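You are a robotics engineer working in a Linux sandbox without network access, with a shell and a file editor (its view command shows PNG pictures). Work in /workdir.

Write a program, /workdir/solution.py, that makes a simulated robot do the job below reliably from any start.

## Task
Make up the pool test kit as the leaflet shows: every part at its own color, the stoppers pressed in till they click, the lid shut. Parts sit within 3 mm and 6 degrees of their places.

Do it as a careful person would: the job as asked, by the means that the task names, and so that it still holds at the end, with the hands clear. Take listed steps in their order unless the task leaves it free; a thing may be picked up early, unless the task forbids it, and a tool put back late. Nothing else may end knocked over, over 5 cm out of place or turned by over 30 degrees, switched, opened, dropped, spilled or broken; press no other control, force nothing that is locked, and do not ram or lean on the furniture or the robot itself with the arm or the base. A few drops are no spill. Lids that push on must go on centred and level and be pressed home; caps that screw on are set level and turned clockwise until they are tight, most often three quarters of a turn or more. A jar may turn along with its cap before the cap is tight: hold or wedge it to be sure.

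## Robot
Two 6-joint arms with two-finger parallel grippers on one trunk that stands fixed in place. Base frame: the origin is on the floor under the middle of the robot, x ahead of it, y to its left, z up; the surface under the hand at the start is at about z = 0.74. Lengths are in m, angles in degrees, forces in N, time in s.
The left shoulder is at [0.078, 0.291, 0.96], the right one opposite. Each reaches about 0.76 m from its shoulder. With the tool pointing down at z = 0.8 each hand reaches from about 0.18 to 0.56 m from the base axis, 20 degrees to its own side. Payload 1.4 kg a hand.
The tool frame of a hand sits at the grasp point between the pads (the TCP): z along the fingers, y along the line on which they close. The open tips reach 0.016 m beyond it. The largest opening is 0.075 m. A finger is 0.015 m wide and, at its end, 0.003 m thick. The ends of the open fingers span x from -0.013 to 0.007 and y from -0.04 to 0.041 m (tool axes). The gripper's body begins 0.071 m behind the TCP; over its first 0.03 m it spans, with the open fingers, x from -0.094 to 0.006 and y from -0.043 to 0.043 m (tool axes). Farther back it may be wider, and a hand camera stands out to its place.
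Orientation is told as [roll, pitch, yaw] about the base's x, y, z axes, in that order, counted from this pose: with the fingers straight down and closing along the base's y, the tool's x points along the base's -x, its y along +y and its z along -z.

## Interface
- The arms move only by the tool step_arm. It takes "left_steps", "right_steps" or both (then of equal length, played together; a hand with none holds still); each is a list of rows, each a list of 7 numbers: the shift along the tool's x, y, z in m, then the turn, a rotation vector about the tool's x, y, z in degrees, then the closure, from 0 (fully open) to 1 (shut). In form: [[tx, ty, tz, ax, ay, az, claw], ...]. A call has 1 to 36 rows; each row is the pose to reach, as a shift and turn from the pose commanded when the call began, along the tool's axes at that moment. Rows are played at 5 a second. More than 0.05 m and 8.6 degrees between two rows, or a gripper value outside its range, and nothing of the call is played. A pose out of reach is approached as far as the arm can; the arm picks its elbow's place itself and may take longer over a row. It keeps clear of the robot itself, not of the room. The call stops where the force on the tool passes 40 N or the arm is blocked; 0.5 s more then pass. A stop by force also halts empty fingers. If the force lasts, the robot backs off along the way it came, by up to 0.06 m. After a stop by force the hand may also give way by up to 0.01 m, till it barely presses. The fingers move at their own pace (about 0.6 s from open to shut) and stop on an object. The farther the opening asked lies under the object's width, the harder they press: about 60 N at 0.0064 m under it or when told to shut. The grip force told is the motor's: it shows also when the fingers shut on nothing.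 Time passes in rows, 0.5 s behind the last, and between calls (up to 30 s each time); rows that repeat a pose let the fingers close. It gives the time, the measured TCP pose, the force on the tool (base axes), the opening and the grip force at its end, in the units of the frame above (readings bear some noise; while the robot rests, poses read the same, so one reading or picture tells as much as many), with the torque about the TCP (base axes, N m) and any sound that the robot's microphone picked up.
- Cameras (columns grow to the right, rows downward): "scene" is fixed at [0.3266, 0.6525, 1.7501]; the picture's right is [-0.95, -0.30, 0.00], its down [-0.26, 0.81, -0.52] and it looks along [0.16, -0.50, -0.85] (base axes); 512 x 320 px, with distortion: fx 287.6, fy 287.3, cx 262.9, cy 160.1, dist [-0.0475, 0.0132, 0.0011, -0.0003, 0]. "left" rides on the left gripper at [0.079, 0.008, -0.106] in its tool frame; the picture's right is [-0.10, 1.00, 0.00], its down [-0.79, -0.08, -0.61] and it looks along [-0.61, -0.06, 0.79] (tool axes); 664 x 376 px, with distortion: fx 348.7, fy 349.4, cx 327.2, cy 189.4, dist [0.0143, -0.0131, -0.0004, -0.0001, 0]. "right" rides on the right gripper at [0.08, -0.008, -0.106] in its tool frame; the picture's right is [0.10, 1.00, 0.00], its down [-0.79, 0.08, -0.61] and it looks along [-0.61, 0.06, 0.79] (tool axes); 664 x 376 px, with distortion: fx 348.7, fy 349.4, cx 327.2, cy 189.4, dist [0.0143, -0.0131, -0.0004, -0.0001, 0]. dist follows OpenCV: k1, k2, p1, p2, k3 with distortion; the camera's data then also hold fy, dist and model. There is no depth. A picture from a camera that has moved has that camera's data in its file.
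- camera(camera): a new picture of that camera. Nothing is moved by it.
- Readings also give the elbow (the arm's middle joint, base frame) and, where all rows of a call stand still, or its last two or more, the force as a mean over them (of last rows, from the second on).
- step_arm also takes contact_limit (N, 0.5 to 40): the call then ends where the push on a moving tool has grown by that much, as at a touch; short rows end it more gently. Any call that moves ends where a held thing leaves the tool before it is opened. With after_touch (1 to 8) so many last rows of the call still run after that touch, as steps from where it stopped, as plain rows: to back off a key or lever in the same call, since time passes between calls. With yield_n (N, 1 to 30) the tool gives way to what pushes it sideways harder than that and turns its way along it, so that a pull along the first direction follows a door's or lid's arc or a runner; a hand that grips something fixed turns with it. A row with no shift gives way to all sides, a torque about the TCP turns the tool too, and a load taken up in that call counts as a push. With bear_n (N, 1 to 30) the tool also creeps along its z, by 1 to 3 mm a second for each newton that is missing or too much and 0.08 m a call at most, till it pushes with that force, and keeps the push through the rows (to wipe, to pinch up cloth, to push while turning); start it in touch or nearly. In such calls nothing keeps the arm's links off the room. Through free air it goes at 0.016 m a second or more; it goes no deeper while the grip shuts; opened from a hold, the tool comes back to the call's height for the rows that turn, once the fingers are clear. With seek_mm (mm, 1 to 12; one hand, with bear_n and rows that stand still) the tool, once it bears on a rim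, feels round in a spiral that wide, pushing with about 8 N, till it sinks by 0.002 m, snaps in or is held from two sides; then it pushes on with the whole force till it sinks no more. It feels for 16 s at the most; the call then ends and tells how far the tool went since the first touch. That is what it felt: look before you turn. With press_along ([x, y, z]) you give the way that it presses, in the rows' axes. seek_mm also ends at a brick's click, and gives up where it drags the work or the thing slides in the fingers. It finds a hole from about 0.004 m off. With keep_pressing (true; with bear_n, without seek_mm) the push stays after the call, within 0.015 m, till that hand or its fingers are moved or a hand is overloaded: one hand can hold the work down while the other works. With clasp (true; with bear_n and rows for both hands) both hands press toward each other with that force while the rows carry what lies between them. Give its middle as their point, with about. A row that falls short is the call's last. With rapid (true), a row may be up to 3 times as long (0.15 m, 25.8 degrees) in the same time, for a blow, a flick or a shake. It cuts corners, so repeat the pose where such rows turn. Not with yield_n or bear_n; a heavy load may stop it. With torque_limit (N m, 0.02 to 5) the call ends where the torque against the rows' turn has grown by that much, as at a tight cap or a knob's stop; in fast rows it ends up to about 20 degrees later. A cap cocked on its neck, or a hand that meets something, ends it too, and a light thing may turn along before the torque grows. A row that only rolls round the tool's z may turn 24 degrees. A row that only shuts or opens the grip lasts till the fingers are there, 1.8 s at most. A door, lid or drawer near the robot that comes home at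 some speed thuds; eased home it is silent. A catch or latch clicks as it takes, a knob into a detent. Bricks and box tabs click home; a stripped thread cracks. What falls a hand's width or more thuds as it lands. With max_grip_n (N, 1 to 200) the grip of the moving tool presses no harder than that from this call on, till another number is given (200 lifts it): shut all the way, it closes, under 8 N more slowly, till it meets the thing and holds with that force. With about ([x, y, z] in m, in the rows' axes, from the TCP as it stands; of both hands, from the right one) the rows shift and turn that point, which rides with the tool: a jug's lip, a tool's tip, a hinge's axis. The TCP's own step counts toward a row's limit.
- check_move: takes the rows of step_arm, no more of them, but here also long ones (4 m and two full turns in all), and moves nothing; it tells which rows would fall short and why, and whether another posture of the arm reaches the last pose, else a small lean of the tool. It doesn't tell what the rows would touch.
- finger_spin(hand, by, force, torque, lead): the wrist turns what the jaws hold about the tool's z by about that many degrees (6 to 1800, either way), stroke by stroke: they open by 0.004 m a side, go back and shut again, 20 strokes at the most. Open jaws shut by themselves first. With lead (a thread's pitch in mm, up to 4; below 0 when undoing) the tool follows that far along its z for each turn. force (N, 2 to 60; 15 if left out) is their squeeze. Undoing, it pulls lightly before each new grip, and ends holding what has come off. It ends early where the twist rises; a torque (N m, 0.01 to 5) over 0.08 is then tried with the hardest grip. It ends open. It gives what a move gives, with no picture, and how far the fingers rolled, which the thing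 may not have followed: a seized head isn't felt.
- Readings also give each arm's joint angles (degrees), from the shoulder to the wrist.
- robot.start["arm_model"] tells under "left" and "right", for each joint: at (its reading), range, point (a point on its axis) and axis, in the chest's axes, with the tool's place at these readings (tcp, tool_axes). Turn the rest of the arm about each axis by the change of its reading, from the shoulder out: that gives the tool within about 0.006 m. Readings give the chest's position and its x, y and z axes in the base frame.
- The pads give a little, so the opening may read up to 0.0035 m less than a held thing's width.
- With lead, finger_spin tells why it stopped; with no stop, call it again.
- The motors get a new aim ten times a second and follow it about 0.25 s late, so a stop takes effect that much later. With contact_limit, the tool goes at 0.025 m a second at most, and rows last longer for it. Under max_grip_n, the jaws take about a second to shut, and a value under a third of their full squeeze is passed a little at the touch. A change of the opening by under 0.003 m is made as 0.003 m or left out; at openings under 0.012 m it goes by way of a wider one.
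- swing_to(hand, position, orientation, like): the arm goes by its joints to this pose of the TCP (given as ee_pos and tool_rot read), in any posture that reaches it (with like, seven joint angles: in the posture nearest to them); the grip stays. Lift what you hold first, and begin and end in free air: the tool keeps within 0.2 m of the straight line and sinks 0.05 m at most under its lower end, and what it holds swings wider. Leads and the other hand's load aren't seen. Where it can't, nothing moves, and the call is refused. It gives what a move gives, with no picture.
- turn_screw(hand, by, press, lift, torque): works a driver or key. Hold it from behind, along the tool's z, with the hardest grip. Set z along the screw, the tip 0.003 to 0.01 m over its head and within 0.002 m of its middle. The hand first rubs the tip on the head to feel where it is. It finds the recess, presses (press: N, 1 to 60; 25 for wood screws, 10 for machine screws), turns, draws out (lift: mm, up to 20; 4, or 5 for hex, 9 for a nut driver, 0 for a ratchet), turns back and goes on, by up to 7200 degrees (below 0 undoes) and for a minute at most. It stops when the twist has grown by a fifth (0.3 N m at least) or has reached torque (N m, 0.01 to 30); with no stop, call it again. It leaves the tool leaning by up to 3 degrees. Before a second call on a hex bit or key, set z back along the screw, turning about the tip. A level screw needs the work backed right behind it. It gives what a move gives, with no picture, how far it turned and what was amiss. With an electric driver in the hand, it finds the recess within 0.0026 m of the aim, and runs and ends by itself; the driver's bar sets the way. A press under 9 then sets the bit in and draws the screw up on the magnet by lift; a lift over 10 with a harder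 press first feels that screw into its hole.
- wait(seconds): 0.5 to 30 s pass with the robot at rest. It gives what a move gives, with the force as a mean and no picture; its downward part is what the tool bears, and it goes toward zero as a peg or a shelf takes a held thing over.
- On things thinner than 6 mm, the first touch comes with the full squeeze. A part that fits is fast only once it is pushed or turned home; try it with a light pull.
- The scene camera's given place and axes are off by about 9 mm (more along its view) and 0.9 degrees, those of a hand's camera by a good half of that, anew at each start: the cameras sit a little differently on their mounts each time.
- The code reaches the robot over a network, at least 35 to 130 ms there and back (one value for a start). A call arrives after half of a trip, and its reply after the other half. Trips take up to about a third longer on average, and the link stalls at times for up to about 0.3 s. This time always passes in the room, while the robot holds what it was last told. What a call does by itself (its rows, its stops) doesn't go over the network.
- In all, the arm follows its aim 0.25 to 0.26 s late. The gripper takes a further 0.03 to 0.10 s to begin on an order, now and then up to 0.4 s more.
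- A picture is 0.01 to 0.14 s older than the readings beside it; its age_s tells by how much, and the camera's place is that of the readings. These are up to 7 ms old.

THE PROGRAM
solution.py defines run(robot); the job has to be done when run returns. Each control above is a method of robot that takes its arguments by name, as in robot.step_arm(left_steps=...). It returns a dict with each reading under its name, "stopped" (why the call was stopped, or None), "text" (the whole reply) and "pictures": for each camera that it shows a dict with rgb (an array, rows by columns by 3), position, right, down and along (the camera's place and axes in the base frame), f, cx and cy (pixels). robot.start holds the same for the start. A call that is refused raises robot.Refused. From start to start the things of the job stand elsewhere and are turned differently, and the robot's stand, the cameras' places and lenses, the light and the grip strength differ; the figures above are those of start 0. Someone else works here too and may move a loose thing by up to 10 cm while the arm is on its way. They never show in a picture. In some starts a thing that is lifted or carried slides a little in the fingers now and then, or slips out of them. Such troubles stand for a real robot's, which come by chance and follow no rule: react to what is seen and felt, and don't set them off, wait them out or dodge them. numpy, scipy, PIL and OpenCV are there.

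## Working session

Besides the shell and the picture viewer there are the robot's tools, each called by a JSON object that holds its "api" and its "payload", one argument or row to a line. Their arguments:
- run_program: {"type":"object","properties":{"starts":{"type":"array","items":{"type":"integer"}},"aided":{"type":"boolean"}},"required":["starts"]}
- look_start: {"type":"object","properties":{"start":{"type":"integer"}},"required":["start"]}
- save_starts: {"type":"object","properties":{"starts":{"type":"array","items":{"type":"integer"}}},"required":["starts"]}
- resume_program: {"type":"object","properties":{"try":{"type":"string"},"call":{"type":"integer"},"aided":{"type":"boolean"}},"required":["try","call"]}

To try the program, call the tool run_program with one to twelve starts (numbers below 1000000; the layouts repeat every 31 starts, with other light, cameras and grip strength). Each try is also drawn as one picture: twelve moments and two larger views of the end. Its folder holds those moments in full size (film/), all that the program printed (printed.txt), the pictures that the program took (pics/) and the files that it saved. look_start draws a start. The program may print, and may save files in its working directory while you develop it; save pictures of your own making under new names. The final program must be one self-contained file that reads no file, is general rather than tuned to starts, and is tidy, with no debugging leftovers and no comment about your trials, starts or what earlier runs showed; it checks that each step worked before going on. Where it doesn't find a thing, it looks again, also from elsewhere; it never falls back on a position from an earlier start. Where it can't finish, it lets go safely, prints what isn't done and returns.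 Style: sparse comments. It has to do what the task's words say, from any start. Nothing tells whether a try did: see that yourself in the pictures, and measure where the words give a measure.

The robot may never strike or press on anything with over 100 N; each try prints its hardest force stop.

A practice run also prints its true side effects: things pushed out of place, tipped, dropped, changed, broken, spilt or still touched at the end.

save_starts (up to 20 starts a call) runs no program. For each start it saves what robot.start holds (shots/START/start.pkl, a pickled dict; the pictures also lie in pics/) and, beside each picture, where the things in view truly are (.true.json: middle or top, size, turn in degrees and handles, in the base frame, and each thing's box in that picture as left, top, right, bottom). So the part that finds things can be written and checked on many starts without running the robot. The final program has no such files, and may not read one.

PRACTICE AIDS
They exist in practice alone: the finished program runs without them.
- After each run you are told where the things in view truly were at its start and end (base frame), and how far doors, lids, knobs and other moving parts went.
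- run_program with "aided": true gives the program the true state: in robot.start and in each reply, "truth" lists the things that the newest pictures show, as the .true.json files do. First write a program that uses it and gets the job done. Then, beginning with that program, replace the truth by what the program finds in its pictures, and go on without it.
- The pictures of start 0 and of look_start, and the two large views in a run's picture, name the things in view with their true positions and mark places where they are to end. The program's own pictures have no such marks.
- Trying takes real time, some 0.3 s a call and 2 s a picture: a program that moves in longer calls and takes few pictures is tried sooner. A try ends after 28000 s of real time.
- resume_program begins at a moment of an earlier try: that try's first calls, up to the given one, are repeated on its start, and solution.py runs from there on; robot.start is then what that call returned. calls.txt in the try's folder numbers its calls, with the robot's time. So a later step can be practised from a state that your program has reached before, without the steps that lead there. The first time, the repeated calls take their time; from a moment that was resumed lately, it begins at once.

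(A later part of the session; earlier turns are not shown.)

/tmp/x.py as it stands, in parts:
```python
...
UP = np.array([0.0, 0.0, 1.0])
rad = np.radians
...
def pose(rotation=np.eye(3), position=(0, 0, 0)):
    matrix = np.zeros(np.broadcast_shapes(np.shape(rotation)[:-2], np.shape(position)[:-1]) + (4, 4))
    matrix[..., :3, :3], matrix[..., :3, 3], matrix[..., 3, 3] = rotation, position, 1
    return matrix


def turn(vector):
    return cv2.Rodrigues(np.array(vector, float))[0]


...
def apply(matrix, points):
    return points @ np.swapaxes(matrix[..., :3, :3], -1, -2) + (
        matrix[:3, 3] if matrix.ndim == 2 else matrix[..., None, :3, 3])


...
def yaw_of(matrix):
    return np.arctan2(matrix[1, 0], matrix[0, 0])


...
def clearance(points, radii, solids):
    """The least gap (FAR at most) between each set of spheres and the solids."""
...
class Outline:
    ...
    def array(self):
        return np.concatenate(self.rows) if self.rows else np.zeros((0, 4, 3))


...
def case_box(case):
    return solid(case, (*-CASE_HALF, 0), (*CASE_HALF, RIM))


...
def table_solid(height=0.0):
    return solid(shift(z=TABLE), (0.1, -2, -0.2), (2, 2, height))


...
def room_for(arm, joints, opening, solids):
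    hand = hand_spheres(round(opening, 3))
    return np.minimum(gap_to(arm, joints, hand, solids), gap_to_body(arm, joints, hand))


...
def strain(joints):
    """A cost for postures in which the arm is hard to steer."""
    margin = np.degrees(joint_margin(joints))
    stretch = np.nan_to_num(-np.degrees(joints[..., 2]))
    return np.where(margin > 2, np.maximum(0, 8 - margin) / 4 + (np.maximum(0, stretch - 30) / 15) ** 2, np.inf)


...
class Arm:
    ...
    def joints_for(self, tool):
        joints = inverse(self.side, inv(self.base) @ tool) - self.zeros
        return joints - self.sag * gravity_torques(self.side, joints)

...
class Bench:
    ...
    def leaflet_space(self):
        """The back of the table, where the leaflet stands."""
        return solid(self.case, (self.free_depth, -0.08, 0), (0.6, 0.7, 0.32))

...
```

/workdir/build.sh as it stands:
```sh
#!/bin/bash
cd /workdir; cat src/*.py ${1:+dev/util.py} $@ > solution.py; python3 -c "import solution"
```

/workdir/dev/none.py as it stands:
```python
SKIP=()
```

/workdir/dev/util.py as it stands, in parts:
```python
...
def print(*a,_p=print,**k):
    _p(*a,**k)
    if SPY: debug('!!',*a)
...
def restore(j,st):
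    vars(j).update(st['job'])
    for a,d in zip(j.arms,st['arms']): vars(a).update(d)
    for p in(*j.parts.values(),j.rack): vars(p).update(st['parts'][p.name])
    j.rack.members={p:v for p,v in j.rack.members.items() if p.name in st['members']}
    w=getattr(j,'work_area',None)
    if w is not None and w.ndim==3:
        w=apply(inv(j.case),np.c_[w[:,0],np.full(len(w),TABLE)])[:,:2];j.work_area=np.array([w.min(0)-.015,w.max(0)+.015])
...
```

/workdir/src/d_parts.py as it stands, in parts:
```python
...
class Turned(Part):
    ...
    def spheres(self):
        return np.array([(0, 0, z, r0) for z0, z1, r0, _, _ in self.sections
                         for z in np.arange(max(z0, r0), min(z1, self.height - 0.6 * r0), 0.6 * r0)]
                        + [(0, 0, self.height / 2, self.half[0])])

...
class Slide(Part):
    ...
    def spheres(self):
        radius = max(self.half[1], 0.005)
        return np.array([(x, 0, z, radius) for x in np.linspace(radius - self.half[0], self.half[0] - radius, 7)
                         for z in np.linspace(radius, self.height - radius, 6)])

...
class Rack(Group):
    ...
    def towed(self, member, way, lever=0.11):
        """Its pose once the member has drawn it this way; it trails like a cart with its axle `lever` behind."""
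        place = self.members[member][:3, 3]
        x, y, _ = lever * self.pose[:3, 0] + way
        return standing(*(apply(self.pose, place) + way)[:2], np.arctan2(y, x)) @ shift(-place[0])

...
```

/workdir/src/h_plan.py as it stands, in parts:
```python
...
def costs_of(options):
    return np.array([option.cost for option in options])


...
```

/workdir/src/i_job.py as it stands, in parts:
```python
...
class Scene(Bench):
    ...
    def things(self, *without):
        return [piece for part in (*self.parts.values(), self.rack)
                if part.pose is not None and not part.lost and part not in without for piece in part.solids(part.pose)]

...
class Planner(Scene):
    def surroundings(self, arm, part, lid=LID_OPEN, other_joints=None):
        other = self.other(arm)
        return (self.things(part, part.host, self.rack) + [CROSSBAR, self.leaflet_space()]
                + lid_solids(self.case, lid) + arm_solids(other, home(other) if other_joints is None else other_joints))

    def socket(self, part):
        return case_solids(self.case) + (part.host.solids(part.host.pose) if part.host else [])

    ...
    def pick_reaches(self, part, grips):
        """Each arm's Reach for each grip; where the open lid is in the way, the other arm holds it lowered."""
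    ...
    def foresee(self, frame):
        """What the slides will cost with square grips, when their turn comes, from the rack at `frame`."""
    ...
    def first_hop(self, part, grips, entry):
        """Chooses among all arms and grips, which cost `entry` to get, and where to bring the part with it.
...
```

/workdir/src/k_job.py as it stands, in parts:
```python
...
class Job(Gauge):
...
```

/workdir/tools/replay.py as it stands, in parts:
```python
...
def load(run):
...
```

{"api": "run_program", "payload": {
  "starts": [42,73,104,135,197],
  "aided": true
}}

```text
start 42: the program ran to its end; ended at 891 s after 511 calls; force stops 0; side effects: none; picture: runs/072_start42/film.png
truly, at the start (base frame, m): green reagent bottle middle [0.35, 0.158, 0.782], turned 76.0 degrees; red reagent bottle middle [0.541, 0.34, 0.782], turned 119.0 degrees; purple reagent bottle middle [0.335, 0.305, 0.782], turned 144.0 degrees; yellow reagent bottle middle [0.572, 0.167, 0.782], turned -25.0 degrees; black reagent bottle middle [0.469, 0.216, 0.782], turned -177.0 degrees; blue reagent bottle middle [0.627, 0.12, 0.782], turned -160.0 degrees; pink reagent bottle middle [0.429, 0.148, 0.782], turned 139.0 degrees; orange reagent bottle middle [0.567, 0.234, 0.782], turned 29.0 degrees; large brown reagent bottle middle [0.501, -0.453, 0.788], turned -92.0 degrees; large white reagent bottle middle [0.647, -0.396, 0.788], turned 88.0 degrees; twin comparator block middle [0.334, -0.297, 0.78], turned 86.0 degrees; red color slide middle [0.674, -0.272, 0.79], turned -106.0 degrees; yellow color slide middle [0.687, -0.223, 0.79], turned -106.0 degrees; sample tube middle [0.341, -0.099, 0.778], turned -46.0 degrees; stirrer middle [0.662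, -0.32, 0.792], turned -106.0 degrees; red stopper middle [0.411, -0.258, 0.751], turned -30.0 degrees
truly, at the end (base frame, m): green reagent bottle middle [0.35, 0.158, 0.782], turned 76.0 degrees; red reagent bottle middle [0.541, 0.34, 0.782], turned 119.0 degrees; purple reagent bottle middle [0.493, -0.096, 0.786], turned 65.0 degrees; yellow reagent bottle middle [0.572, 0.167, 0.782], turned -25.0 degrees; black reagent bottle middle [0.469, 0.216, 0.782], turned -177.0 degrees; blue reagent bottle middle [0.627, 0.12, 0.782], turned -160.0 degrees; pink reagent bottle middle [0.429, 0.148, 0.782], turned 139.0 degrees; orange reagent bottle middle [0.567, 0.234, 0.782], turned 29.0 degrees; large brown reagent bottle middle [0.542, -0.142, 0.792], turned -112.0 degrees; large white reagent bottle middle [0.542, -0.191, 0.792], turned 139.0 degrees; twin comparator block middle [0.438, -0.076, 0.784], turned -90.0 degrees; red color slide middle [0.438, -0.061, 0.796], turned -90.0 degrees; yellow color slide middle [0.438, -0.091, 0.796], turned -91.0 degrees; sample tube middle [0.491, -0.141, 0.782], turned -70.0 degrees; stirrer middle [0.491, -0.19, 0.79], turned -85.0 degrees; red stopper middle [0.438, -0.036, 0.827], turned -30.0 degrees
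red slide: out of the right arm's reach.
The kit is made up and its lid is shut.

start 73: the program ran to its end; ended at 789 s after 466 calls; force stops 0; side effects: none; picture: runs/072_start73/film.png
truly, at the start (base frame, m): green reagent bottle middle [0.35, 0.158, 0.782], turned 76.0 degrees; red reagent bottle middle [0.541, 0.34, 0.782], turned 119.0 degrees; purple reagent bottle middle [0.335, 0.305, 0.782], turned 144.0 degrees; yellow reagent bottle middle [0.572, 0.167, 0.782], turned -25.0 degrees; black reagent bottle middle [0.469, 0.216, 0.782], turned -177.0 degrees; blue reagent bottle middle [0.627, 0.12, 0.782], turned -160.0 degrees; pink reagent bottle middle [0.429, 0.148, 0.782], turned 139.0 degrees; orange reagent bottle middle [0.567, 0.234, 0.782], turned 29.0 degrees; large brown reagent bottle middle [0.501, -0.453, 0.788], turned -92.0 degrees; large white reagent bottle middle [0.647, -0.396, 0.788], turned 88.0 degrees; twin comparator block middle [0.334, -0.297, 0.78], turned 86.0 degrees; red color slide middle [0.674, -0.272, 0.79], turned -106.0 degrees; sample tube middle [0.341, -0.099, 0.778], turned -46.0 degrees; stirrer middle [0.662, -0.32, 0.792], turned -106.0 degrees; red stopper middle [0.411, -0.258, 0.751], turned -30.0 degrees; yellow stopper middle [0.366, -0.155, 0.751], turned -120.0 degrees
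truly, at the end (base frame, m): green reagent bottle middle [0.35, 0.158, 0.782], turned 76.0 degrees; red reagent bottle middle [0.541, 0.34, 0.782], turned 119.0 degrees; purple reagent bottle middle [0.493, -0.096, 0.786], turned 66.0 degrees; yellow reagent bottle middle [0.572, 0.167, 0.782], turned -25.0 degrees; black reagent bottle middle [0.469, 0.216, 0.782], turned -177.0 degrees; blue reagent bottle middle [0.627, 0.12, 0.782], turned -160.0 degrees; pink reagent bottle middle [0.429, 0.148, 0.782], turned 139.0 degrees; orange reagent bottle middle [0.567, 0.234, 0.782], turned 29.0 degrees; large brown reagent bottle middle [0.542, -0.141, 0.792], turned -112.0 degrees; large white reagent bottle middle [0.543, -0.192, 0.792], turned 148.0 degrees; twin comparator block middle [0.438, -0.074, 0.784], turned -90.0 degrees; red color slide middle [0.438, -0.059, 0.796], turned -90.0 degrees; sample tube middle [0.49, -0.14, 0.782], turned -68.0 degrees; stirrer middle [0.492, -0.193, 0.79], turned -81.0 degrees; red stopper middle [0.438, -0.034, 0.827], turned -20.0 degrees; yellow stopper middle [0.438, -0.114, 0.827], turned -90.0 degrees
The kit is made up and its lid is shut.

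start 104: the program ran to its end; ended at 1215 s after 717 calls; force stops 0; side effects: none; picture: runs/072_start104/film.png
truly, at the start (base frame, m): green reagent bottle middle [0.35, 0.158, 0.782], turned 76.0 degrees; red reagent bottle middle [0.541, 0.34, 0.782], turned 119.0 degrees; purple reagent bottle middle [0.335, 0.305, 0.782], turned 144.0 degrees; yellow reagent bottle middle [0.572, 0.167, 0.782], turned -25.0 degrees; black reagent bottle middle [0.469, 0.216, 0.782], turned -177.0 degrees; blue reagent bottle middle [0.627, 0.12, 0.782], turned -160.0 degrees; pink reagent bottle middle [0.429, 0.148, 0.782], turned 139.0 degrees; orange reagent bottle middle [0.567, 0.234, 0.782], turned 29.0 degrees; large brown reagent bottle middle [0.501, -0.453, 0.788], turned -92.0 degrees; large white reagent bottle middle [0.647, -0.396, 0.788], turned 88.0 degrees; twin comparator block middle [0.334, -0.297, 0.78], turned 86.0 degrees; red color slide middle [0.674, -0.272, 0.79], turned -106.0 degrees; yellow color slide middle [0.687, -0.223, 0.79], turned -106.0 degrees; sample tube middle [0.341, -0.099, 0.778], turned -46.0 degrees; stirrer middle [0.662, -0.32, 0.792], turned -106.0 degrees; red stopper middle [0.411, -0.258, 0.751], turned -30.0 degrees
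truly, at the end (base frame, m): green reagent bottle middle [0.35, 0.158, 0.782], turned 76.0 degrees; red reagent bottle middle [0.541, 0.34, 0.782], turned 119.0 degrees; purple reagent bottle middle [0.493, -0.095, 0.786], turned 65.0 degrees; yellow reagent bottle middle [0.572, 0.167, 0.782], turned -25.0 degrees; black reagent bottle middle [0.469, 0.216, 0.782], turned -177.0 degrees; blue reagent bottle middle [0.627, 0.12, 0.782], turned -160.0 degrees; pink reagent bottle middle [0.429, 0.148, 0.782], turned 139.0 degrees; orange reagent bottle middle [0.567, 0.234, 0.782], turned 29.0 degrees; large brown reagent bottle middle [0.542, -0.14, 0.792], turned -112.0 degrees; large white reagent bottle middle [0.543, -0.189, 0.792], turned 148.0 degrees; twin comparator block middle [0.439, -0.073, 0.784], turned -90.0 degrees; red color slide middle [0.439, -0.059, 0.796], turned -92.0 degrees; yellow color slide middle [0.439, -0.088, 0.796], turned -91.0 degrees; sample tube middle [0.491, -0.14, 0.782], turned -67.0 degrees; stirrer middle [0.492, -0.19, 0.79], turned -81.0 degrees; red stopper middle [0.439, -0.033, 0.827], turned -20.0 degrees
yellow slide: it did not go in.
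yellow slide: it did not go in.
red slide: it did not go in.
The kit is made up and its lid is shut.

start 135: the program ran to its end; ended at 1212 s after 663 calls; force stops 0; side effects: none; picture: runs/072_start135/film.png
truly, at the start (base frame, m): green reagent bottle middle [0.35, 0.158, 0.782], turned 76.0 degrees; red reagent bottle middle [0.541, 0.34, 0.782], turned 119.0 degrees; purple reagent bottle middle [0.335, 0.305, 0.782], turned 144.0 degrees; yellow reagent bottle middle [0.572, 0.167, 0.782], turned -25.0 degrees; black reagent bottle middle [0.469, 0.216, 0.782], turned -177.0 degrees; blue reagent bottle middle [0.627, 0.12, 0.782], turned -160.0 degrees; pink reagent bottle middle [0.429, 0.148, 0.782], turned 139.0 degrees; orange reagent bottle middle [0.567, 0.234, 0.782], turned 29.0 degrees; large brown reagent bottle middle [0.501, -0.453, 0.788], turned -92.0 degrees; large white reagent bottle middle [0.647, -0.396, 0.788], turned 88.0 degrees; twin comparator block middle [0.334, -0.297, 0.78], turned 86.0 degrees; red color slide middle [0.674, -0.272, 0.79], turned -106.0 degrees; yellow color slide middle [0.687, -0.223, 0.79], turned -106.0 degrees; sample tube middle [0.341, -0.099, 0.778], turned -46.0 degrees; stirrer middle [0.662, -0.32, 0.792], turned -106.0 degrees; red stopper middle [0.411, -0.258, 0.751], turned -30.0 degrees
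truly, at the end (base frame, m): green reagent bottle middle [0.35, 0.158, 0.782], turned 76.0 degrees; red reagent bottle middle [0.541, 0.34, 0.782], turned 119.0 degrees; purple reagent bottle middle [0.501, -0.091, 0.786], turned 67.0 degrees; yellow reagent bottle middle [0.572, 0.167, 0.782], turned -25.0 degrees; black reagent bottle middle [0.469, 0.216, 0.782], turned -177.0 degrees; blue reagent bottle middle [0.627, 0.12, 0.782], turned -160.0 degrees; pink reagent bottle middle [0.429, 0.148, 0.782], turned 139.0 degrees; orange reagent bottle middle [0.567, 0.234, 0.782], turned 29.0 degrees; large brown reagent bottle middle [0.551, -0.135, 0.792], turned -110.0 degrees; large white reagent bottle middle [0.554, -0.185, 0.792], turned 140.0 degrees; twin comparator block middle [0.446, -0.071, 0.784], turned -88.0 degrees; red color slide middle [0.652, -0.266, 0.79], turned -120.0 degrees; yellow color slide middle [0.413, -0.093, 0.803], turned 92.0 degrees; sample tube middle [0.501, -0.136, 0.782], turned -65.0 degrees; stirrer middle [0.503, -0.186, 0.79], turned -87.0 degrees; red stopper middle [0.385, -0.347, 0.751], turned -48.0 degrees
yellow slide: it did not go in.
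yellow slide: it did not go in.
yellow slide: no grip brings it to its place.
yellow slide: no grip brings it to its place.
yellow slide: the fingers missed it.
yellow slide: it sits askew.
Stopped: the yellow slide could not be put in its place. Not done: yellow, black, orange, red, blue, green, pink, yellow slide, red slide, yellow stopper, red stopper, shutting the lid.

start 197: the program ran to its end; ended at 951 s after 570 calls; force stops 0; side effects: none; picture: runs/072_start197/film.png
truly, at the start (base frame, m): green reagent bottle middle [0.35, 0.158, 0.782], turned 76.0 degrees; red reagent bottle middle [0.541, 0.34, 0.782], turned 119.0 degrees; purple reagent bottle middle [0.335, 0.305, 0.782], turned 144.0 degrees; yellow reagent bottle middle [0.572, 0.167, 0.782], turned -25.0 degrees; black reagent bottle middle [0.469, 0.216, 0.782], turned -177.0 degrees; blue reagent bottle middle [0.627, 0.12, 0.782], turned -160.0 degrees; pink reagent bottle middle [0.429, 0.148, 0.782], turned 139.0 degrees; orange reagent bottle middle [0.567, 0.234, 0.782], turned 29.0 degrees; large brown reagent bottle middle [0.501, -0.453, 0.788], turned -92.0 degrees; large white reagent bottle middle [0.647, -0.396, 0.788], turned 88.0 degrees; twin comparator block middle [0.334, -0.297, 0.78], turned 86.0 degrees; red color slide middle [0.674, -0.272, 0.79], turned -106.0 degrees; yellow color slide middle [0.687, -0.223, 0.79], turned -106.0 degrees; sample tube middle [0.341, -0.099, 0.778], turned -46.0 degrees; stirrer middle [0.662, -0.32, 0.792], turned -106.0 degrees; red stopper middle [0.411, -0.258, 0.751], turned -30.0 degrees
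truly, at the end (base frame, m): green reagent bottle middle [0.35, 0.158, 0.782], turned 76.0 degrees; red reagent bottle middle [0.541, 0.34, 0.782], turned 119.0 degrees; purple reagent bottle middle [0.492, -0.095, 0.786], turned 66.0 degrees; yellow reagent bottle middle [0.572, 0.167, 0.782], turned -25.0 degrees; black reagent bottle middle [0.469, 0.216, 0.782], turned -177.0 degrees; blue reagent bottle middle [0.627, 0.12, 0.782], turned -160.0 degrees; pink reagent bottle middle [0.429, 0.148, 0.782], turned 139.0 degrees; orange reagent bottle middle [0.567, 0.234, 0.782], turned 29.0 degrees; large brown reagent bottle middle [0.541, -0.142, 0.792], turned -112.0 degrees; large white reagent bottle middle [0.542, -0.191, 0.792], turned 148.0 degrees; twin comparator block middle [0.437, -0.074, 0.784], turned -90.0 degrees; sample tube middle [0.491, -0.14, 0.782], turned -67.0 degrees; stirrer middle [0.491, -0.19, 0.79], turned -75.0 degrees; red stopper middle [0.437, -0.034, 0.827], turned -20.0 degrees; yellow stopper middle [0.438, -0.114, 0.827], turned -80.0 degrees; teal stopper middle [0.491, -0.14, 0.823], turned -162.0 degrees
stirrer: it sits askew.
stirrer: it sits askew.
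The kit is made up and its lid is shut.
```

```bash
cd /workdir; for s in 42 73 104 135 197; do echo "== $s"; grep -nE " tow|slide|stirrer" runs/072_start$s/debug.txt | cut -c1-170; done
```

```text
== 42
86:[214 55s] stirrer right tilt 40.0 0.014 lid False open 0.038
87:[214 56s]  tow [-0.03  0.01  0.  ] 23.786
88:[214 57s]  tow [-0.03 -0.01  0.  ] 21.853
89:[214 58s]  tow [-0.03 -0.03  0.  ] inf
90:[214 58s]  tow [-0.01 -0.03  0.  ] inf
91:[214 59s]  tow [ 0.01 -0.03  0.  ] inf
95:[224 59s]  towed [-0.05 -2.72 -0.65] 0.012 [ 2.5 -0.4  0.1]
183:[349 77s] yellow slide right tilt 65.0 0.004 lid False open 0.028
220:[385 81s] red slide right tilt 65.0 0.004 lid False open 0.028
224:[394 81s] !! red slide: out of the right arm's reach.
== 73
75:[161 50s] stirrer right tilt 40.0 0.014 lid False open 0.038
76:[161 52s]  tow [-0.03  0.01  0.  ] 22.979
77:[161 53s]  tow [-0.03 -0.01  0.  ] 21.552
78:[161 53s]  tow [-0.03 -0.03  0.  ] inf
79:[161 54s]  tow [-0.01 -0.03  0.  ] inf
80:[161 54s]  tow [ 0.01 -0.03  0.  ] inf
84:[171 55s]  towed [ 0.37 -1.21 -0.46] 0.012 [-3.2 -0.2 -0.1]
217:[303 82s] yellow slide right tilt 65.0 0.004 lid False open 0.028
254:[339 85s] red slide right tilt 65.0 0.004 lid False open 0.028
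== 104
75:[165 50s] stirrer right tilt 40.0 0.014 lid False open 0.038
76:[165 51s]  tow [-0.03  0.01  0.  ] 23.234
77:[165 52s]  tow [-0.03 -0.01  0.  ] 21.595
78:[165 53s]  tow [-0.03 -0.03  0.  ] inf
79:[165 54s]  tow [-0.01 -0.03  0.  ] inf
80:[165 54s]  tow [ 0.01 -0.03  0.  ] inf
84:[176 54s]  towed [-0.73 -1.65 -0.32] 0.012 [-2.1  0.2  0.4]
210:[302 79s] yellow slide right tilt 65.0 0.004 lid False open 0.016
277:[377 86s] !! yellow slide: it did not go in.
341:[441 92s] !! yellow slide: it did not go in.
343:[461 100s]  candidates yellow slide ['0.85 0.315,-0.003 2', '0.59 0.330,-0.025 2', '0.58 0.305,0.013 2']
345:[461 111s] yellow slide left tilt 110.0 0.022 lid False open 0.046
354:[481 123s] yellow slide left tilt 65.0 0.022 lid False open 0.046
391:[519 127s] red slide right tilt 65.0 0.004 lid False open 0.028
458:[592 131s] !! red slide: it did not go in.
== 135
80:[190 54s] stirrer right tilt 40.0 0.014 lid False open 0.038
81:[190 56s]  tow [-0.03  0.01  0.  ] 22.679
82:[190 57s]  tow [-0.03 -0.01  0.  ] 19.105
83:[190 58s]  tow [-0.03 -0.03  0.  ] inf
84:[190 58s]  tow [-0.01 -0.03  0.  ] inf
85:[190 58s]  tow [ 0.01 -0.03  0.  ] inf
89:[199 59s]  towed [ 0.74 -2.48 -0.97] 0.012 [-2.6 -0.3  0.7]
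175:[322 79s] yellow slide right tilt 65.0 0.004 lid False open 0.016
242:[399 84s] !! yellow slide: it did not go in.
306:[463 89s] !! yellow slide: it did not go in.
308:[484 98s]  candidates yellow slide ['0.83 0.456,-0.292 2', '0.83 0.507,-0.363 2', '0.60 0.463,-0.297 2']
312:[490 117s] !! yellow slide: no grip brings it to its place.
314:[507 125s]  candidates yellow slide ['0.75 0.457,-0.292 2', '0.75 0.508,-0.363 2', '0.56 0.440,-0.272 2']
318:[513 144s] !! yellow slide: no grip brings it to its place.
320:[528 152s]  candidates yellow slide ['0.83 0.456,-0.292 2', '0.83 0.507,-0.364 2', '0.61 0.461,-0.296 2']
324:[534 171s] yellow slide right tilt 80.0 0.022 lid False open 0.046
333:[554 182s] yellow slide right tilt 60.0 0.022 lid False open 0.046
337:[569 182s] !! yellow slide: the fingers missed it.
339:[584 189s]  candidates yellow slide ['0.87 0.332,-0.243 2', '0.86 0.376,-0.319 2', '0.54 0.389,-0.341 2']
343:[590 198s] yellow slide right tilt 60.0 0.022 lid False open 0.046
403:[662 205s] !! yellow slide: it sits askew.
410:<run_path>.Stuck: the yellow slide could not be put in its place
412:[662 205s] !! Stopped: the yellow slide could not be put in its place. Not done: yellow, black, orange, red, blue, green, pink, yellow slide, red slide, yellow stoppe
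== 197
80:[178 51s] stirrer right tilt 40.0 0.014 lid False open 0.038
81:[178 53s]  tow [-0.04  0.    0.  ] inf
82:[178 53s]  tow [-0.03 -0.01  0.  ] inf
83:[178 54s]  tow [-0.02 -0.03  0.  ] inf
84:[178 54s]  tow [-0.   -0.04  0.  ] inf
85:[178 55s]  tow [ 0.01 -0.03  0.  ] 27.309
89:[188 56s]  towed [ 0.02 -2.92  0.53] 0.013 [ 3.8 -0.7  0. ]
110:[212 57s] !! stirrer: it sits askew.
112:[212 59s] stirrer right tilt 15.0 0.014 lid False open 0.038
136:[244 61s] !! stirrer: it sits askew.
138:[244 62s] stirrer right tilt 15.0 0.014 lid False open 0.038
253:[404 84s] yellow slide right tilt 45.0 0.022 lid True open 0.046
286:[448 86s] red slide right tilt 45.0 0.022 lid False open 0.046
```

```bash
cd /workdir && awk '/yellow slide right/{f=1} f' runs/072_start135/debug.txt | head -90 | cut -c1-170
```

```text
[322 79s] yellow slide right tilt 65.0 0.004 lid False open 0.016
[325 79s]  seen 0.182 6 [ 0.12 -4.25  0.   18.69  0.52  8.31]
[331 79s]  seen 1.0 16 [-0.04  1.39 -0.   72.8   4.15 -4.62]
[335 79s]  gap 2.9 [ 0.2 -0.1  1.8]
[338 79s]  held 0.647 44 -1.244 [-0.57  0.1   0.01  0.14  1.67  0.05] true [0.684, -0.227, 0.89] tilt 5 z [0.846, 0.934]
[338 79s]  plan 1.336 entry 0.0 own 0.0 station 0 1
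[341 79s]  watcher 0.945 1.0 [-0.03  0.21  0.1 ]
[343 79s]  held 0.588 40 -1.114 [-0.46  0.13  0.01  1.73  0.96  0.25] true [0.436, -0.074, 0.89] tilt 0 z [0.846, 0.934]
[343 79s]  case right 0.0 0 [0. 0. 0. 0. 0. 0.]
[345 79s]  case left 0.962 25 [-2.17 -0.96 -0.12  0.2  -0.83 -0.67]
[345 80s]  side 0.84 68 -0.83 [ 1.83  5.02 -3.72 -0.46  9.8  31.61]
[345 80s]  held 0.588 40 -1.059 [-1.98  0.1   0.34  2.03  9.83  0.27] true [0.436, -0.074, 0.89] tilt 0 z [0.846, 0.934]
[345 80s]  host 0.0 0 [ 0.  0.  0.  0.  0. -0.]
[345 80s]  rel [-3.88  2.12 76.49 -7.49 24.29  1.93]
[346 80s]  watcher 0.837 1.0 [-0.19  0.11  0.03]
[348 80s]  held 0.588 40 -1.053 [-2.03  0.11  0.35  2.15 10.61  0.29] true [0.436, -0.074, 0.89] tilt 0 z [0.846, 0.934]
[348 80s]  case right 0.0 0 [-3.55 -0.78  1.2   0.58 -2.35 -2.38]
[350 80s]  case left 1.0 13 [-0.88 -0.86 -0.3   0.86  0.1  -0.86]
[350 80s]  side 0.838 83 -0.628 [ -5.15   8.72   0.71 -13.02  -4.04   5.79]
[350 80s]  held 0.594 41 -1.034 [-1.1   0.11  0.03  2.66  0.04  0.38] true [0.436, -0.074, 0.89] tilt 0 z [0.846, 0.934]
[350 81s]  host 0.0 0 [0. 0. 0. 0. 0. 0.]
[350 81s]  rel [-7.61  4.27 77.2  -9.64 10.42  1.43]
[353 81s]  held 0.609 42 -0.932 [-0.98 -0.03  0.03 -0.67 -0.41 -0.15] true [0.429, -0.078, 0.877] tilt 0 z [0.833, 0.921]
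[353 81s]  case right 0.0 0 [-5.51 -3.5   0.57  4.11 -5.14 -1.76]
[355 81s]  case left 0.917 11 [-0.89 -0.4  -1.05  1.43 -0.04 -0.83]
[355 81s]  side 0.78 78 -0.628 [-2.12  5.36 -2.84 -5.29  4.48  9.45]
[355 81s]  held 0.638 44 -0.933 [-0.95 -0.05  0.03 -0.29 -0.53 -0.1 ] true [0.429, -0.078, 0.877] tilt 0 z [0.833, 0.921]
[355 81s]  host 0.0 0 [0. 0. 0. 0. 0. 0.]
[355 82s]  rel [-4.04 -0.48 63.82 -7.25  7.83  4.21]
[356 82s]  dab (0, 0) [ 0.68  3.66 -3.72] [-2.6 -1.3  1.1]
[357 82s]  dab (0, 0) [ 1.05  0.22 -3.95] [-1.  -0.8  3.1]
[358 82s]  dab (-1.7, 0) [-0.51  2.78 -4.22] [ 0.4 -0.8  2.9]
[359 82s]  dab (1.7, 0) [ 0.08 -1.1  -4.26] [-6.1  0.9  2.7]
[360 82s]  dab (0, 1.5) [-1.02  1.24 -3.96] [ 0.4 -0.3  3. ]
[361 82s]  dab (0, -1.5) [ 1.9  -0.88 -3.89] [0.2 0.3 2.4]
[362 82s]  dab (-2.5, 1.7) [-2.17  2.16 -4.03] [ 0.5 -0.1  2.9]
[363 82s]  dab (2.5, -1.7) [ 1.98 -2.93 -4.12] [-1.5  0.4  2.8]
[364 82s]  dab (2.5, 1.7) [-2.08 -1.58 -4.05] [ 0.  -0.6  3.2]
[365 82s]  dab (-2.5, -1.7) [ 2.04  3.2  -3.91] [ 0.4 -0.7  3.5]
[366 82s]  dab (-4, 0) [ 0.2   3.54 -4.03] [-0.5 -1.   2.3]
[367 82s]  dab (4, 0) [ 1.05 -3.77 -4.01] [0.9 0.8 2.6]
[371 82s]  held 0.58 40 -0.914 [-0.95  0.04  0.03  1.02 -0.27  0.13] true [0.426, -0.087, 0.889] tilt 0 z [0.845, 0.933]
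[371 82s]  case right 0.0 0 [-6.29 -4.96  1.23  5.63 -5.89 -1.7 ]
[373 82s]  case left 1.0 12 [-0.65 -0.56 -0.45  1.25  0.07 -0.63]
[373 82s]  side 0.76 76 -0.681 [ 2.42  5.39 -0.49 -6.12 -4.78 11.02]
[373 82s]  held 0.609 42 -0.96 [-1.01 -0.02  0.03  0.3  -0.25 -0.  ] true [0.426, -0.087, 0.889] tilt 0 z [0.845, 0.933]
[373 82s]  host 0.0 0 [ 0.  0.  0. -0.  0. -0.]
[373 82s]  rel [ 3.69 -2.72 76.03 -3.55  6.52  8.77]
[376 82s]  held 0.652 45 -0.923 [-0.94 -0.02  0.03  0.16 -0.53 -0.02] true [0.428, -0.086, 0.877] tilt 0 z [0.833, 0.921]
[376 82s]  case right 0.0 0 [-6.73 -5.32  0.95  6.23 -6.72 -2.01]
[378 82s]  case left 1.0 12 [-0.64 -0.56 -0.39  1.14 -0.03 -0.62]
[378 82s]  side 0.722 70 -0.581 [-5.62 -6.67  3.08  4.23 27.25 13.88]
[378 82s]  held 0.657 46 -0.872 [-0.89 -0.07  0.03 -0.61 -0.6  -0.16] true [0.428, -0.085, 0.877] tilt 0 z [0.833, 0.921]
[378 83s]  host 0.0 0 [ 0.  0.  0. -0. -0.  0.]
[378 83s]  rel [-0.55 -1.75 64.44 -8.08 28.81  7.47]
[379 83s]  dab (0, 0) [-0.57  2.67 -2.92] [-4.7 -0.3  3. ]
[380 83s]  dab (0, 0) [ 2.22  1.04 -2.83] [-2.2  0.9  1.9]
[381 83s]  dab (-1.7, 0) [ 0.25  3.13 -2.7 ] [-2.5 -0.2  1.5]
[382 83s]  dab (1.7, 0) [ 0.87 -2.96 -2.56] [-1.1 -1.2  3.5]
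[383 83s]  dab (0, 1.5) [-1.37  1.51 -2.87] [ 0.6 -0.5  3.1]
[384 83s]  dab (0, -1.5) [ 3.03  0.54 -2.54] [ 0.9 -0.2  2.7]
[385 83s]  dab (-2.5, 1.7) [-1.9   3.32 -2.55] [-0.7  0.   2.5]
[386 83s]  dab (2.5, -1.7) [-0.25 -2.24 -2.6 ] [-2.1 -1.1  3.3]
[387 83s]  dab (2.5, 1.7) [-2.58 -1.01 -2.55] [-0.6 -0.5  3.5]
[388 83s]  dab (-2.5, -1.7) [ 2.37  2.25 -2.63] [-0.7 -0.7  2.6]
[389 83s]  dab (-4, 0) [ 0.94  4.6  -2.65] [ 0.  -0.5  2.7]
[390 83s]  dab (4, 0) [ 0.9  -3.33 -2.68] [-0.2  0.5  3.3]
[399 84s] !! yellow slide: it did not go in.
[402 84s]  held 0.655 55 -0.232 [-0.3   0.26 -0.44  0.88 -0.79  0.08] true [0.473, -0.067, 0.925] tilt 88 z [0.912, 0.937]
[402 84s]  plan 2.809 entry 0.0 own 0.0 station 0 1
[405 84s]  watcher 0.936 1.0 [0.   0.22 0.05]
[407 84s]  held 0.571 40 -0.876 [-0.96  0.08  0.03  2.08  0.24  0.32] true [0.436, -0.076, 0.89] tilt 2 z [0.846, 0.935]
[407 84s]  case right 0.0 0 [ 0.  0.  0.  0.  0. -0.]
[409 84s]  case left 0.952 20 [-0.86 -1.14  0.59  0.7  -0.7  -0.2 ]
[409 84s]  side 0.988 80 -0.48 [  0.33  -1.8   -1.98   5.32  -1.95 -19.8 ]
[409 84s]  held 0.571 40 -0.848 [-2.33  0.09  0.31  3.36 16.45  0.54] true [0.436, -0.076, 0.89] tilt 2 z [0.846, 0.935]
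[409 85s]  host 0.0 0 [ 0.  0.  0.  0. -0. -0.]
[409 85s]  rel [-2.45 -1.91 84.86  7.06 18.79 -1.8 ]
[410 85s]  watcher 0.821 1.0 [-0.19  0.09  0.06]
[412 85s]  held 0.586 41 -0.841 [-2.1   0.05  0.27  2.05 13.46  0.31] true [0.435, -0.076, 0.89] tilt 2 z [0.845, 0.934]
[412 85s]  case right 0.0 0 [ 1.29 -0.24  1.03  0.08  3.13  3.45]
[414 85s]  case left 0.694 43 [-0.38 -0.83 -0.73 -0.08 -1.36 -0.09]
[414 85s]  side 0.147 14 -0.067 [  0.27   2.79   4.65  -2.98 -18.37   0.54]
[414 85s]  held 0.586 41 -0.841 [-2.1   0.05  0.27  2.05 13.46  0.31] true [0.435, -0.076, 0.89] tilt 2 z [0.845, 0.934]
[414 86s]  host 0.0 0 [ 0.  0.  0.  0. -0. -0.]
[414 86s]  rel [-2.17 -1.98 84.62  5.39 15.86 -2.11]
[417 86s]  held 0.614 43 -0.837 [-2.61  0.13  0.35  3.83 19.99  0.63] true [0.437, -0.078, 0.877] tilt 3 z [0.833, 0.922]
[417 86s]  case right 0.0 0 [ 1.29 -0.24  1.03  0.08  3.13  3.45]
[419 86s]  case left 0.742 46 [-0.28 -0.88 -0.56 -0.42 -1.92  0.31]
[419 86s]  side 0.147 14 -0.242 [-16.36   0.76   4.16   5.98 186.43   0.12]
```

```bash
cd /workdir && ./build.sh dev/none.py && cat > tools/s14.py <<'E'
from replay import *
import glob,multiprocessing as mp,time
S.debug=lambda*a:None
Slide.holds=[h for h in Slide.holds if h[2]>.01]
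def one(arg):
    run,T=arg
    L=pickle.load(open(f'/workdir/runs/072_start{run}/log.pkl','rb'))
    j=Job(types.SimpleNamespace(start=L['start']))
    for m in sorted(L['marks']):
        restore(j,pickle.loads(L['marks'][m]))
        if j.parts['purple'].placed: break
    p=j.parts['stirrer'];G=j.grips[p];opt=j.pick_reaches(p,G);i,_,_=j.first_hop(p,G,costs_of(opt))
    arm,reach,rack=j.arms[i//len(G)],opt[i],j.rack;body=rack.spheres()
    around = j.things(rack, *rack.members) + [case_box(j.case), j.leaflet_space()]
    solids = j.surroundings(arm, p) + j.socket(p) + [table_solid()]
    o=f'{run} {T} yaw {np.degrees(yaw_of(rack.pose)):.0f}: '
    for a in (15,30,45,60,75):
        way=T*turn(rad(a)*UP)@rack.pose[:3,0]
        fr=np.array([rack.towed(p,way,l) for l in(.095,.12)])
        q=arm.joints_for(pose(position=reach.laden+way)@reach.tool)
        o+=f"| {a}: s{strain(q).max():.1f} r{np.nan_to_num(room_for(arm,q,reach.opening,solids).min()*1e3):.0f} c{clearance(apply(fr, body[:, :3]), body[:, 3], around).min()*1e3:.0f} {j.foresee(fr[0]):.0f},{j.foresee(fr[1]):.0f} "
    return o
with mp.Pool(4) as P:
    for o in P.imap(one,[(r,T) for T in(.036,.044) for r in(42,73,104,197)]): print(o,flush=True)
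E
cd tools && time python3 s14.py; python3 s2.py | cut -c1-230
```

```text
42 0.036 yaw -104: | 15: s0.9 r30 c30 inf,inf | 30: s2.1 r30 c30 inf,inf | 45: s4.7 r30 c30 17,inf | 60: sinf r30 c30 14,22 | 75: sinf r27 c30 14,inf 
73 0.036 yaw -104: | 15: s1.0 r30 c30 inf,inf | 30: s2.4 r30 c30 inf,inf | 45: s5.2 r30 c30 16,inf | 60: sinf r30 c30 14,20 | 75: sinf r27 c30 14,inf 
104 0.036 yaw -105: | 15: s1.0 r30 c30 inf,inf | 30: s2.4 r30 c30 inf,inf | 45: s5.2 r30 c30 17,inf | 60: sinf r30 c30 14,20 | 75: sinf r27 c30 14,inf 
197 0.036 yaw -98: | 15: s1.4 r30 c30 16,18 | 30: s3.1 r30 c30 13,13 | 45: sinf r30 c30 13,13 | 60: sinf r30 c30 13,13 | 75: sinf r27 c30 13,13 
42 0.044 yaw -104: | 15: s1.0 r30 c30 21,inf | 30: s2.8 r30 c30 14,16 | 45: sinf r30 c30 13,14 | 60: sinf r30 c30 13,13 | 75: sinf r30 c30 13,13 
73 0.044 yaw -104: | 15: s1.1 r30 c30 20,inf | 30: s3.1 r30 c30 14,16 | 45: sinf r30 c30 13,13 | 60: sinf r30 c30 13,13 | 75: sinf r30 c30 13,13 
104 0.044 yaw -105: | 15: s1.1 r30 c30 21,inf | 30: s3.0 r30 c30 14,16 | 45: sinf r30 c30 13,14 | 60: sinf r30 c30 13,13 | 75: sinf r30 c30 13,13 
197 0.044 yaw -98: | 15: s1.7 r30 c30 13,13 | 30: s4.5 r30 c30 13,13 | 45: sinf r30 c30 13,13 | 60: sinf r30 c30 13,13 | 75: sinf r30 c30 13,13 
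0 | yel (0.52,-0.08) r 0.2+0.2+1.4 w4 tilt 35 ang 90 pad [ 0.  0. 80.] drop 14 1s | red (0.50,-0.13) r 0.2+0.5+1.3 w4 tilt 40 ang 90 pad [ 0.  0. 80.] drop 14 1s 
1 | yel (0.56,-0.35) r 0.1+1.0+1.1 w22 tilt 25 ang 0 pad [ 0.  0. 80.] drop 14 1s | red (0.55,-0.40) r 0.1+1.0+2.6 w22 tilt 20 ang 0 pad [ 0.  0. 80.] drop 22 0s 
2 | yel (0.63,-0.03) r 6.8+1.5+1.2 w4 tilt 60 ang 90 pad [ 0.  0. 80.] drop 14 LID 0s | red (0.62,-0.07) r 0.6+1.5+1.2 w4 tilt 60 ang 90 pad [ 0.  0. 80.] drop 14 0s 
3 | yel (0.34,-0.19) r 0.4+0.0+0.9 w4 tilt 15 ang 90 pad [ 0.  0. 80.] drop 6 1s | red (0.35,-0.24) r 0.5+0.0+0.9 w4 tilt 15 ang 90 pad [ 0.  0. 80.] drop 6 1s 
4 | yel (0.56,-0.21) r 0.1+1.0+1.2 w22 tilt 30 ang 0 pad [ 0.  0. 80.] drop 14 0s | red (0.58,-0.26) r 0.1+1.0+2.9 w22 tilt 25 ang 0 pad [ 0.  0. 80.] drop 22 0s 
5 | yel (0.58,-0.26) r 0.0+1.0+1.2 w22 tilt 30 ang 0 pad [ 0.  0. 80.] drop 14 1s | red (0.58,-0.31) r 0.1+1.0+2.8 w22 tilt 25 ang 0 pad [ 0.  0. 80.] drop 22 0s 
6 | yel (0.50,-0.21) r 0.1+1.0+1.2 w22 tilt 30 ang 0 pad [ 0.  0. 80.] drop 14 1s | red (0.51,-0.26) r 0.0+1.0+2.9 w22 tilt 25 ang 0 pad [ 0.  0. 80.] drop 22 1s 
7 | yel (0.41,-0.32) r 0.5+0.0+1.0 w4 tilt 15 ang 90 pad [ 0.  0. 80.] drop 6 1s | red (0.41,-0.37) r 0.6+0.3+0.7 w4 tilt 10 ang 90 pad [ 0.  0. 80.] drop 6 1s 
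8 | yel (0.53,-0.31) r 0.1+1.0+0.9 w22 tilt 15 ang 0 pad [ 0.  0. 80.] drop 6 0s | red (0.53,-0.36) r 0.0+1.0+2.4 w22 tilt 15 ang 0 pad [ 0.  0. 80.] drop 22 1s 
9 | yel (0.43,-0.28) r 0.4+0.0+1.0 w4 tilt 15 ang 90 pad [ 0.  0. 80.] drop 6 1s | red (0.42,-0.33) r 0.4+0.0+0.9 w4 tilt 15 ang 90 pad [ 0.  0. 80.] drop 6 1s 
10 | yel (0.57,-0.26) r 0.1+1.0+1.2 w22 tilt 30 ang 0 pad [ 0.  0. 80.] drop 14 1s | red (0.56,-0.31) r 0.1+1.0+2.6 w22 tilt 20 ang 0 pad [ 0.  0. 80.] drop 22 0s 
11 | yel (0.69,-0.22) r 6.7+18.8+1.0 w22 tilt 50 ang 24 pad [-1.  2. 80.] drop 14 LID 2s | red (0.68,-0.27) r 5.4+7.3+2.8 w22 tilt 45 ang 8 pad [-0.  1. 80.] drop 22 LID 2s 
12 | yel (0.41,-0.23) r 0.3+0.0+1.0 w4 tilt 15 ang 90 pad [ 0.  0. 80.] drop 6 1s | red (0.39,-0.28) r 0.3+0.0+1.0 w4 tilt 15 ang 90 pad [ 0.  0. 80.] drop 6 1s 
13 | yel (0.40,-0.27) r 0.4+0.0+1.0 w4 tilt 15 ang 90 pad [ 0.  0. 80.] drop 6 1s | red (0.40,-0.32) r 0.5+0.0+0.9 w4 tilt 15 ang 90 pad [ 0.  0. 80.] drop 6 1s 
14 | yel (0.49,-0.20) r 0.4+0.0+1.2 w4 tilt 25 ang 90 pad [ 0.  0. 80.] drop 14 1s | red (0.49,-0.25) r 0.4+0.0+1.2 w4 tilt 30 ang 90 pad [ 0.  0. 80.] drop 14 1s 
15 | yel (0.56,-0.25) r 0.1+1.0+1.2 w22 tilt 30 ang 0 pad [ 0.  0. 80.] drop 14 0s | red (0.56,-0.30) r 0.1+1.0+2.7 w22 tilt 20 ang 0 pad [ 0.  0. 80.] drop 22 0s 
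16 | yel (0.52,-0.25) r 0.3+0.0+1.0 w4 tilt 15 ang 90 pad [ 0.  0. 80.] drop 6 1s | red (0.50,-0.29) r 0.3+0.0+1.0 w4 tilt 15 ang 90 pad [ 0.  0. 80.] drop 6 1s 
17 | yel (0.47,-0.26) r 0.3+0.0+1.1 w4 tilt 15 ang 90 pad [ 0.  0. 80.] drop 6 1s | red (0.45,-0.31) r 0.4+0.0+1.0 w4 tilt 15 ang 90 pad [ 0.  0. 80.] drop 6 1s 
18 | yel (0.48,-0.09) r 0.3+0.0+1.2 w4 tilt 25 ang 90 pad [ 0.  0. 80.] drop 14 1s | red (0.47,-0.14) r 0.3+0.0+1.2 w4 tilt 30 ang 90 pad [ 0.  0. 80.] drop 14 1s 
19 | yel (0.54,-0.11) r 0.3+0.0+1.3 w4 tilt 30 ang 90 pad [ 0.  0. 80.] drop 14 1s | red (0.52,-0.16) r 0.3+0.2+1.3 w4 tilt 35 ang 90 pad [ 0.  0. 80.] drop 14 1s 
20 | yel (0.42,-0.16) r 0.5+0.0+0.9 w4 tilt 15 ang 90 pad [ 0.  0. 80.] drop 6 1s | red (0.44,-0.20) r 0.5+0.0+1.0 w4 tilt 15 ang 90 pad [ 0.  0. 80.] drop 6 1s 
21 | yel (0.47,-0.17) r 0.4+0.0+1.2 w4 tilt 30 ang 90 pad [ 0.  0. 80.] drop 14 1s | red (0.48,-0.22) r 0.5+0.0+1.3 w4 tilt 30 ang 90 pad [ 0.  0. 80.] drop 14 1s 
22 | yel (0.51,-0.23) r 0.4+0.0+1.3 w4 tilt 30 ang 90 pad [ 0.  0. 80.] drop 14 1s | red (0.50,-0.28) r 0.4+0.0+1.0 w4 tilt 15 ang 90 pad [ 0.  0. 80.] drop 6 1s 
23 | yel (0.57,-0.16) r 0.4+0.0+1.2 w4 tilt 30 ang 90 pad [ 0.  0. 80.] drop 14 1s | red (0.55,-0.21) r 0.3+0.0+1.2 w4 tilt 30 ang 90 pad [ 0.  0. 80.] drop 14 1s 
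24 | yel (0.36,-0.19) r 0.4+0.0+0.9 w4 tilt 15 ang 90 pad [ 0.  0. 80.] drop 6 1s | red (0.37,-0.24) r 0.4+0.0+1.0 w4 tilt 15 ang 90 pad [ 0.  0. 80.] drop 6 1s 
25 | yel (0.43,-0.13) r 0.5+0.0+1.2 w4 tilt 25 ang 90 pad [ 0.  0. 80.] drop 14 1s | red (0.45,-0.17) r 0.5+0.0+1.2 w4 tilt 30 ang 90 pad [ 0.  0. 80.] drop 14 1s 
26 | yel (0.62,-0.33) r 0.2+1.2+1.2 w22 tilt 35 ang 0 pad [ 0.  0. 80.] drop 14 1s | red (0.60,-0.37) r 0.1+1.0+2.9 w22 tilt 30 ang 0 pad [ 0.  0. 80.] drop 22 1s 
27 | yel (0.50,-0.19) r 0.3+0.2+1.2 w4 tilt 35 ang 90 pad [ 0.  0. 80.] drop 14 1s | red (0.48,-0.23) r 0.3+0.0+0.9 w4 tilt 15 ang 90 pad [ 0.  0. 80.] drop 6 1s 
28 | yel (0.48,-0.09) r 0.3+0.0+1.2 w4 tilt 25 ang 90 pad [ 0.  0. 80.] drop 14 1s | red (0.48,-0.14) r 0.4+0.0+1.1 w4 tilt 30 ang 90 pad [ 0.  0. 80.] drop 14 1s 
29 | yel (0.51,-0.24) r 0.3+0.0+1.3 w4 tilt 15 ang 90 pad [ 0.  0. 80.] drop 6 1s | red (0.49,-0.29) r 0.4+0.0+1.2 w4 tilt 30 ang 90 pad [ 0.  0. 80.] drop 14 1s 
30 | yel (0.49,-0.14) r 0.3+0.0+1.2 w4 tilt 25 ang 90 pad [ 0.  0. 80.] drop 14 1s | red (0.48,-0.19) r 0.3+0.0+1.2 w4 tilt 30 ang 90 pad [ 0.  0. 80.] drop 14 0s 
real	0m16.816s
user	0m31.723s
sys	0m0.339s
```

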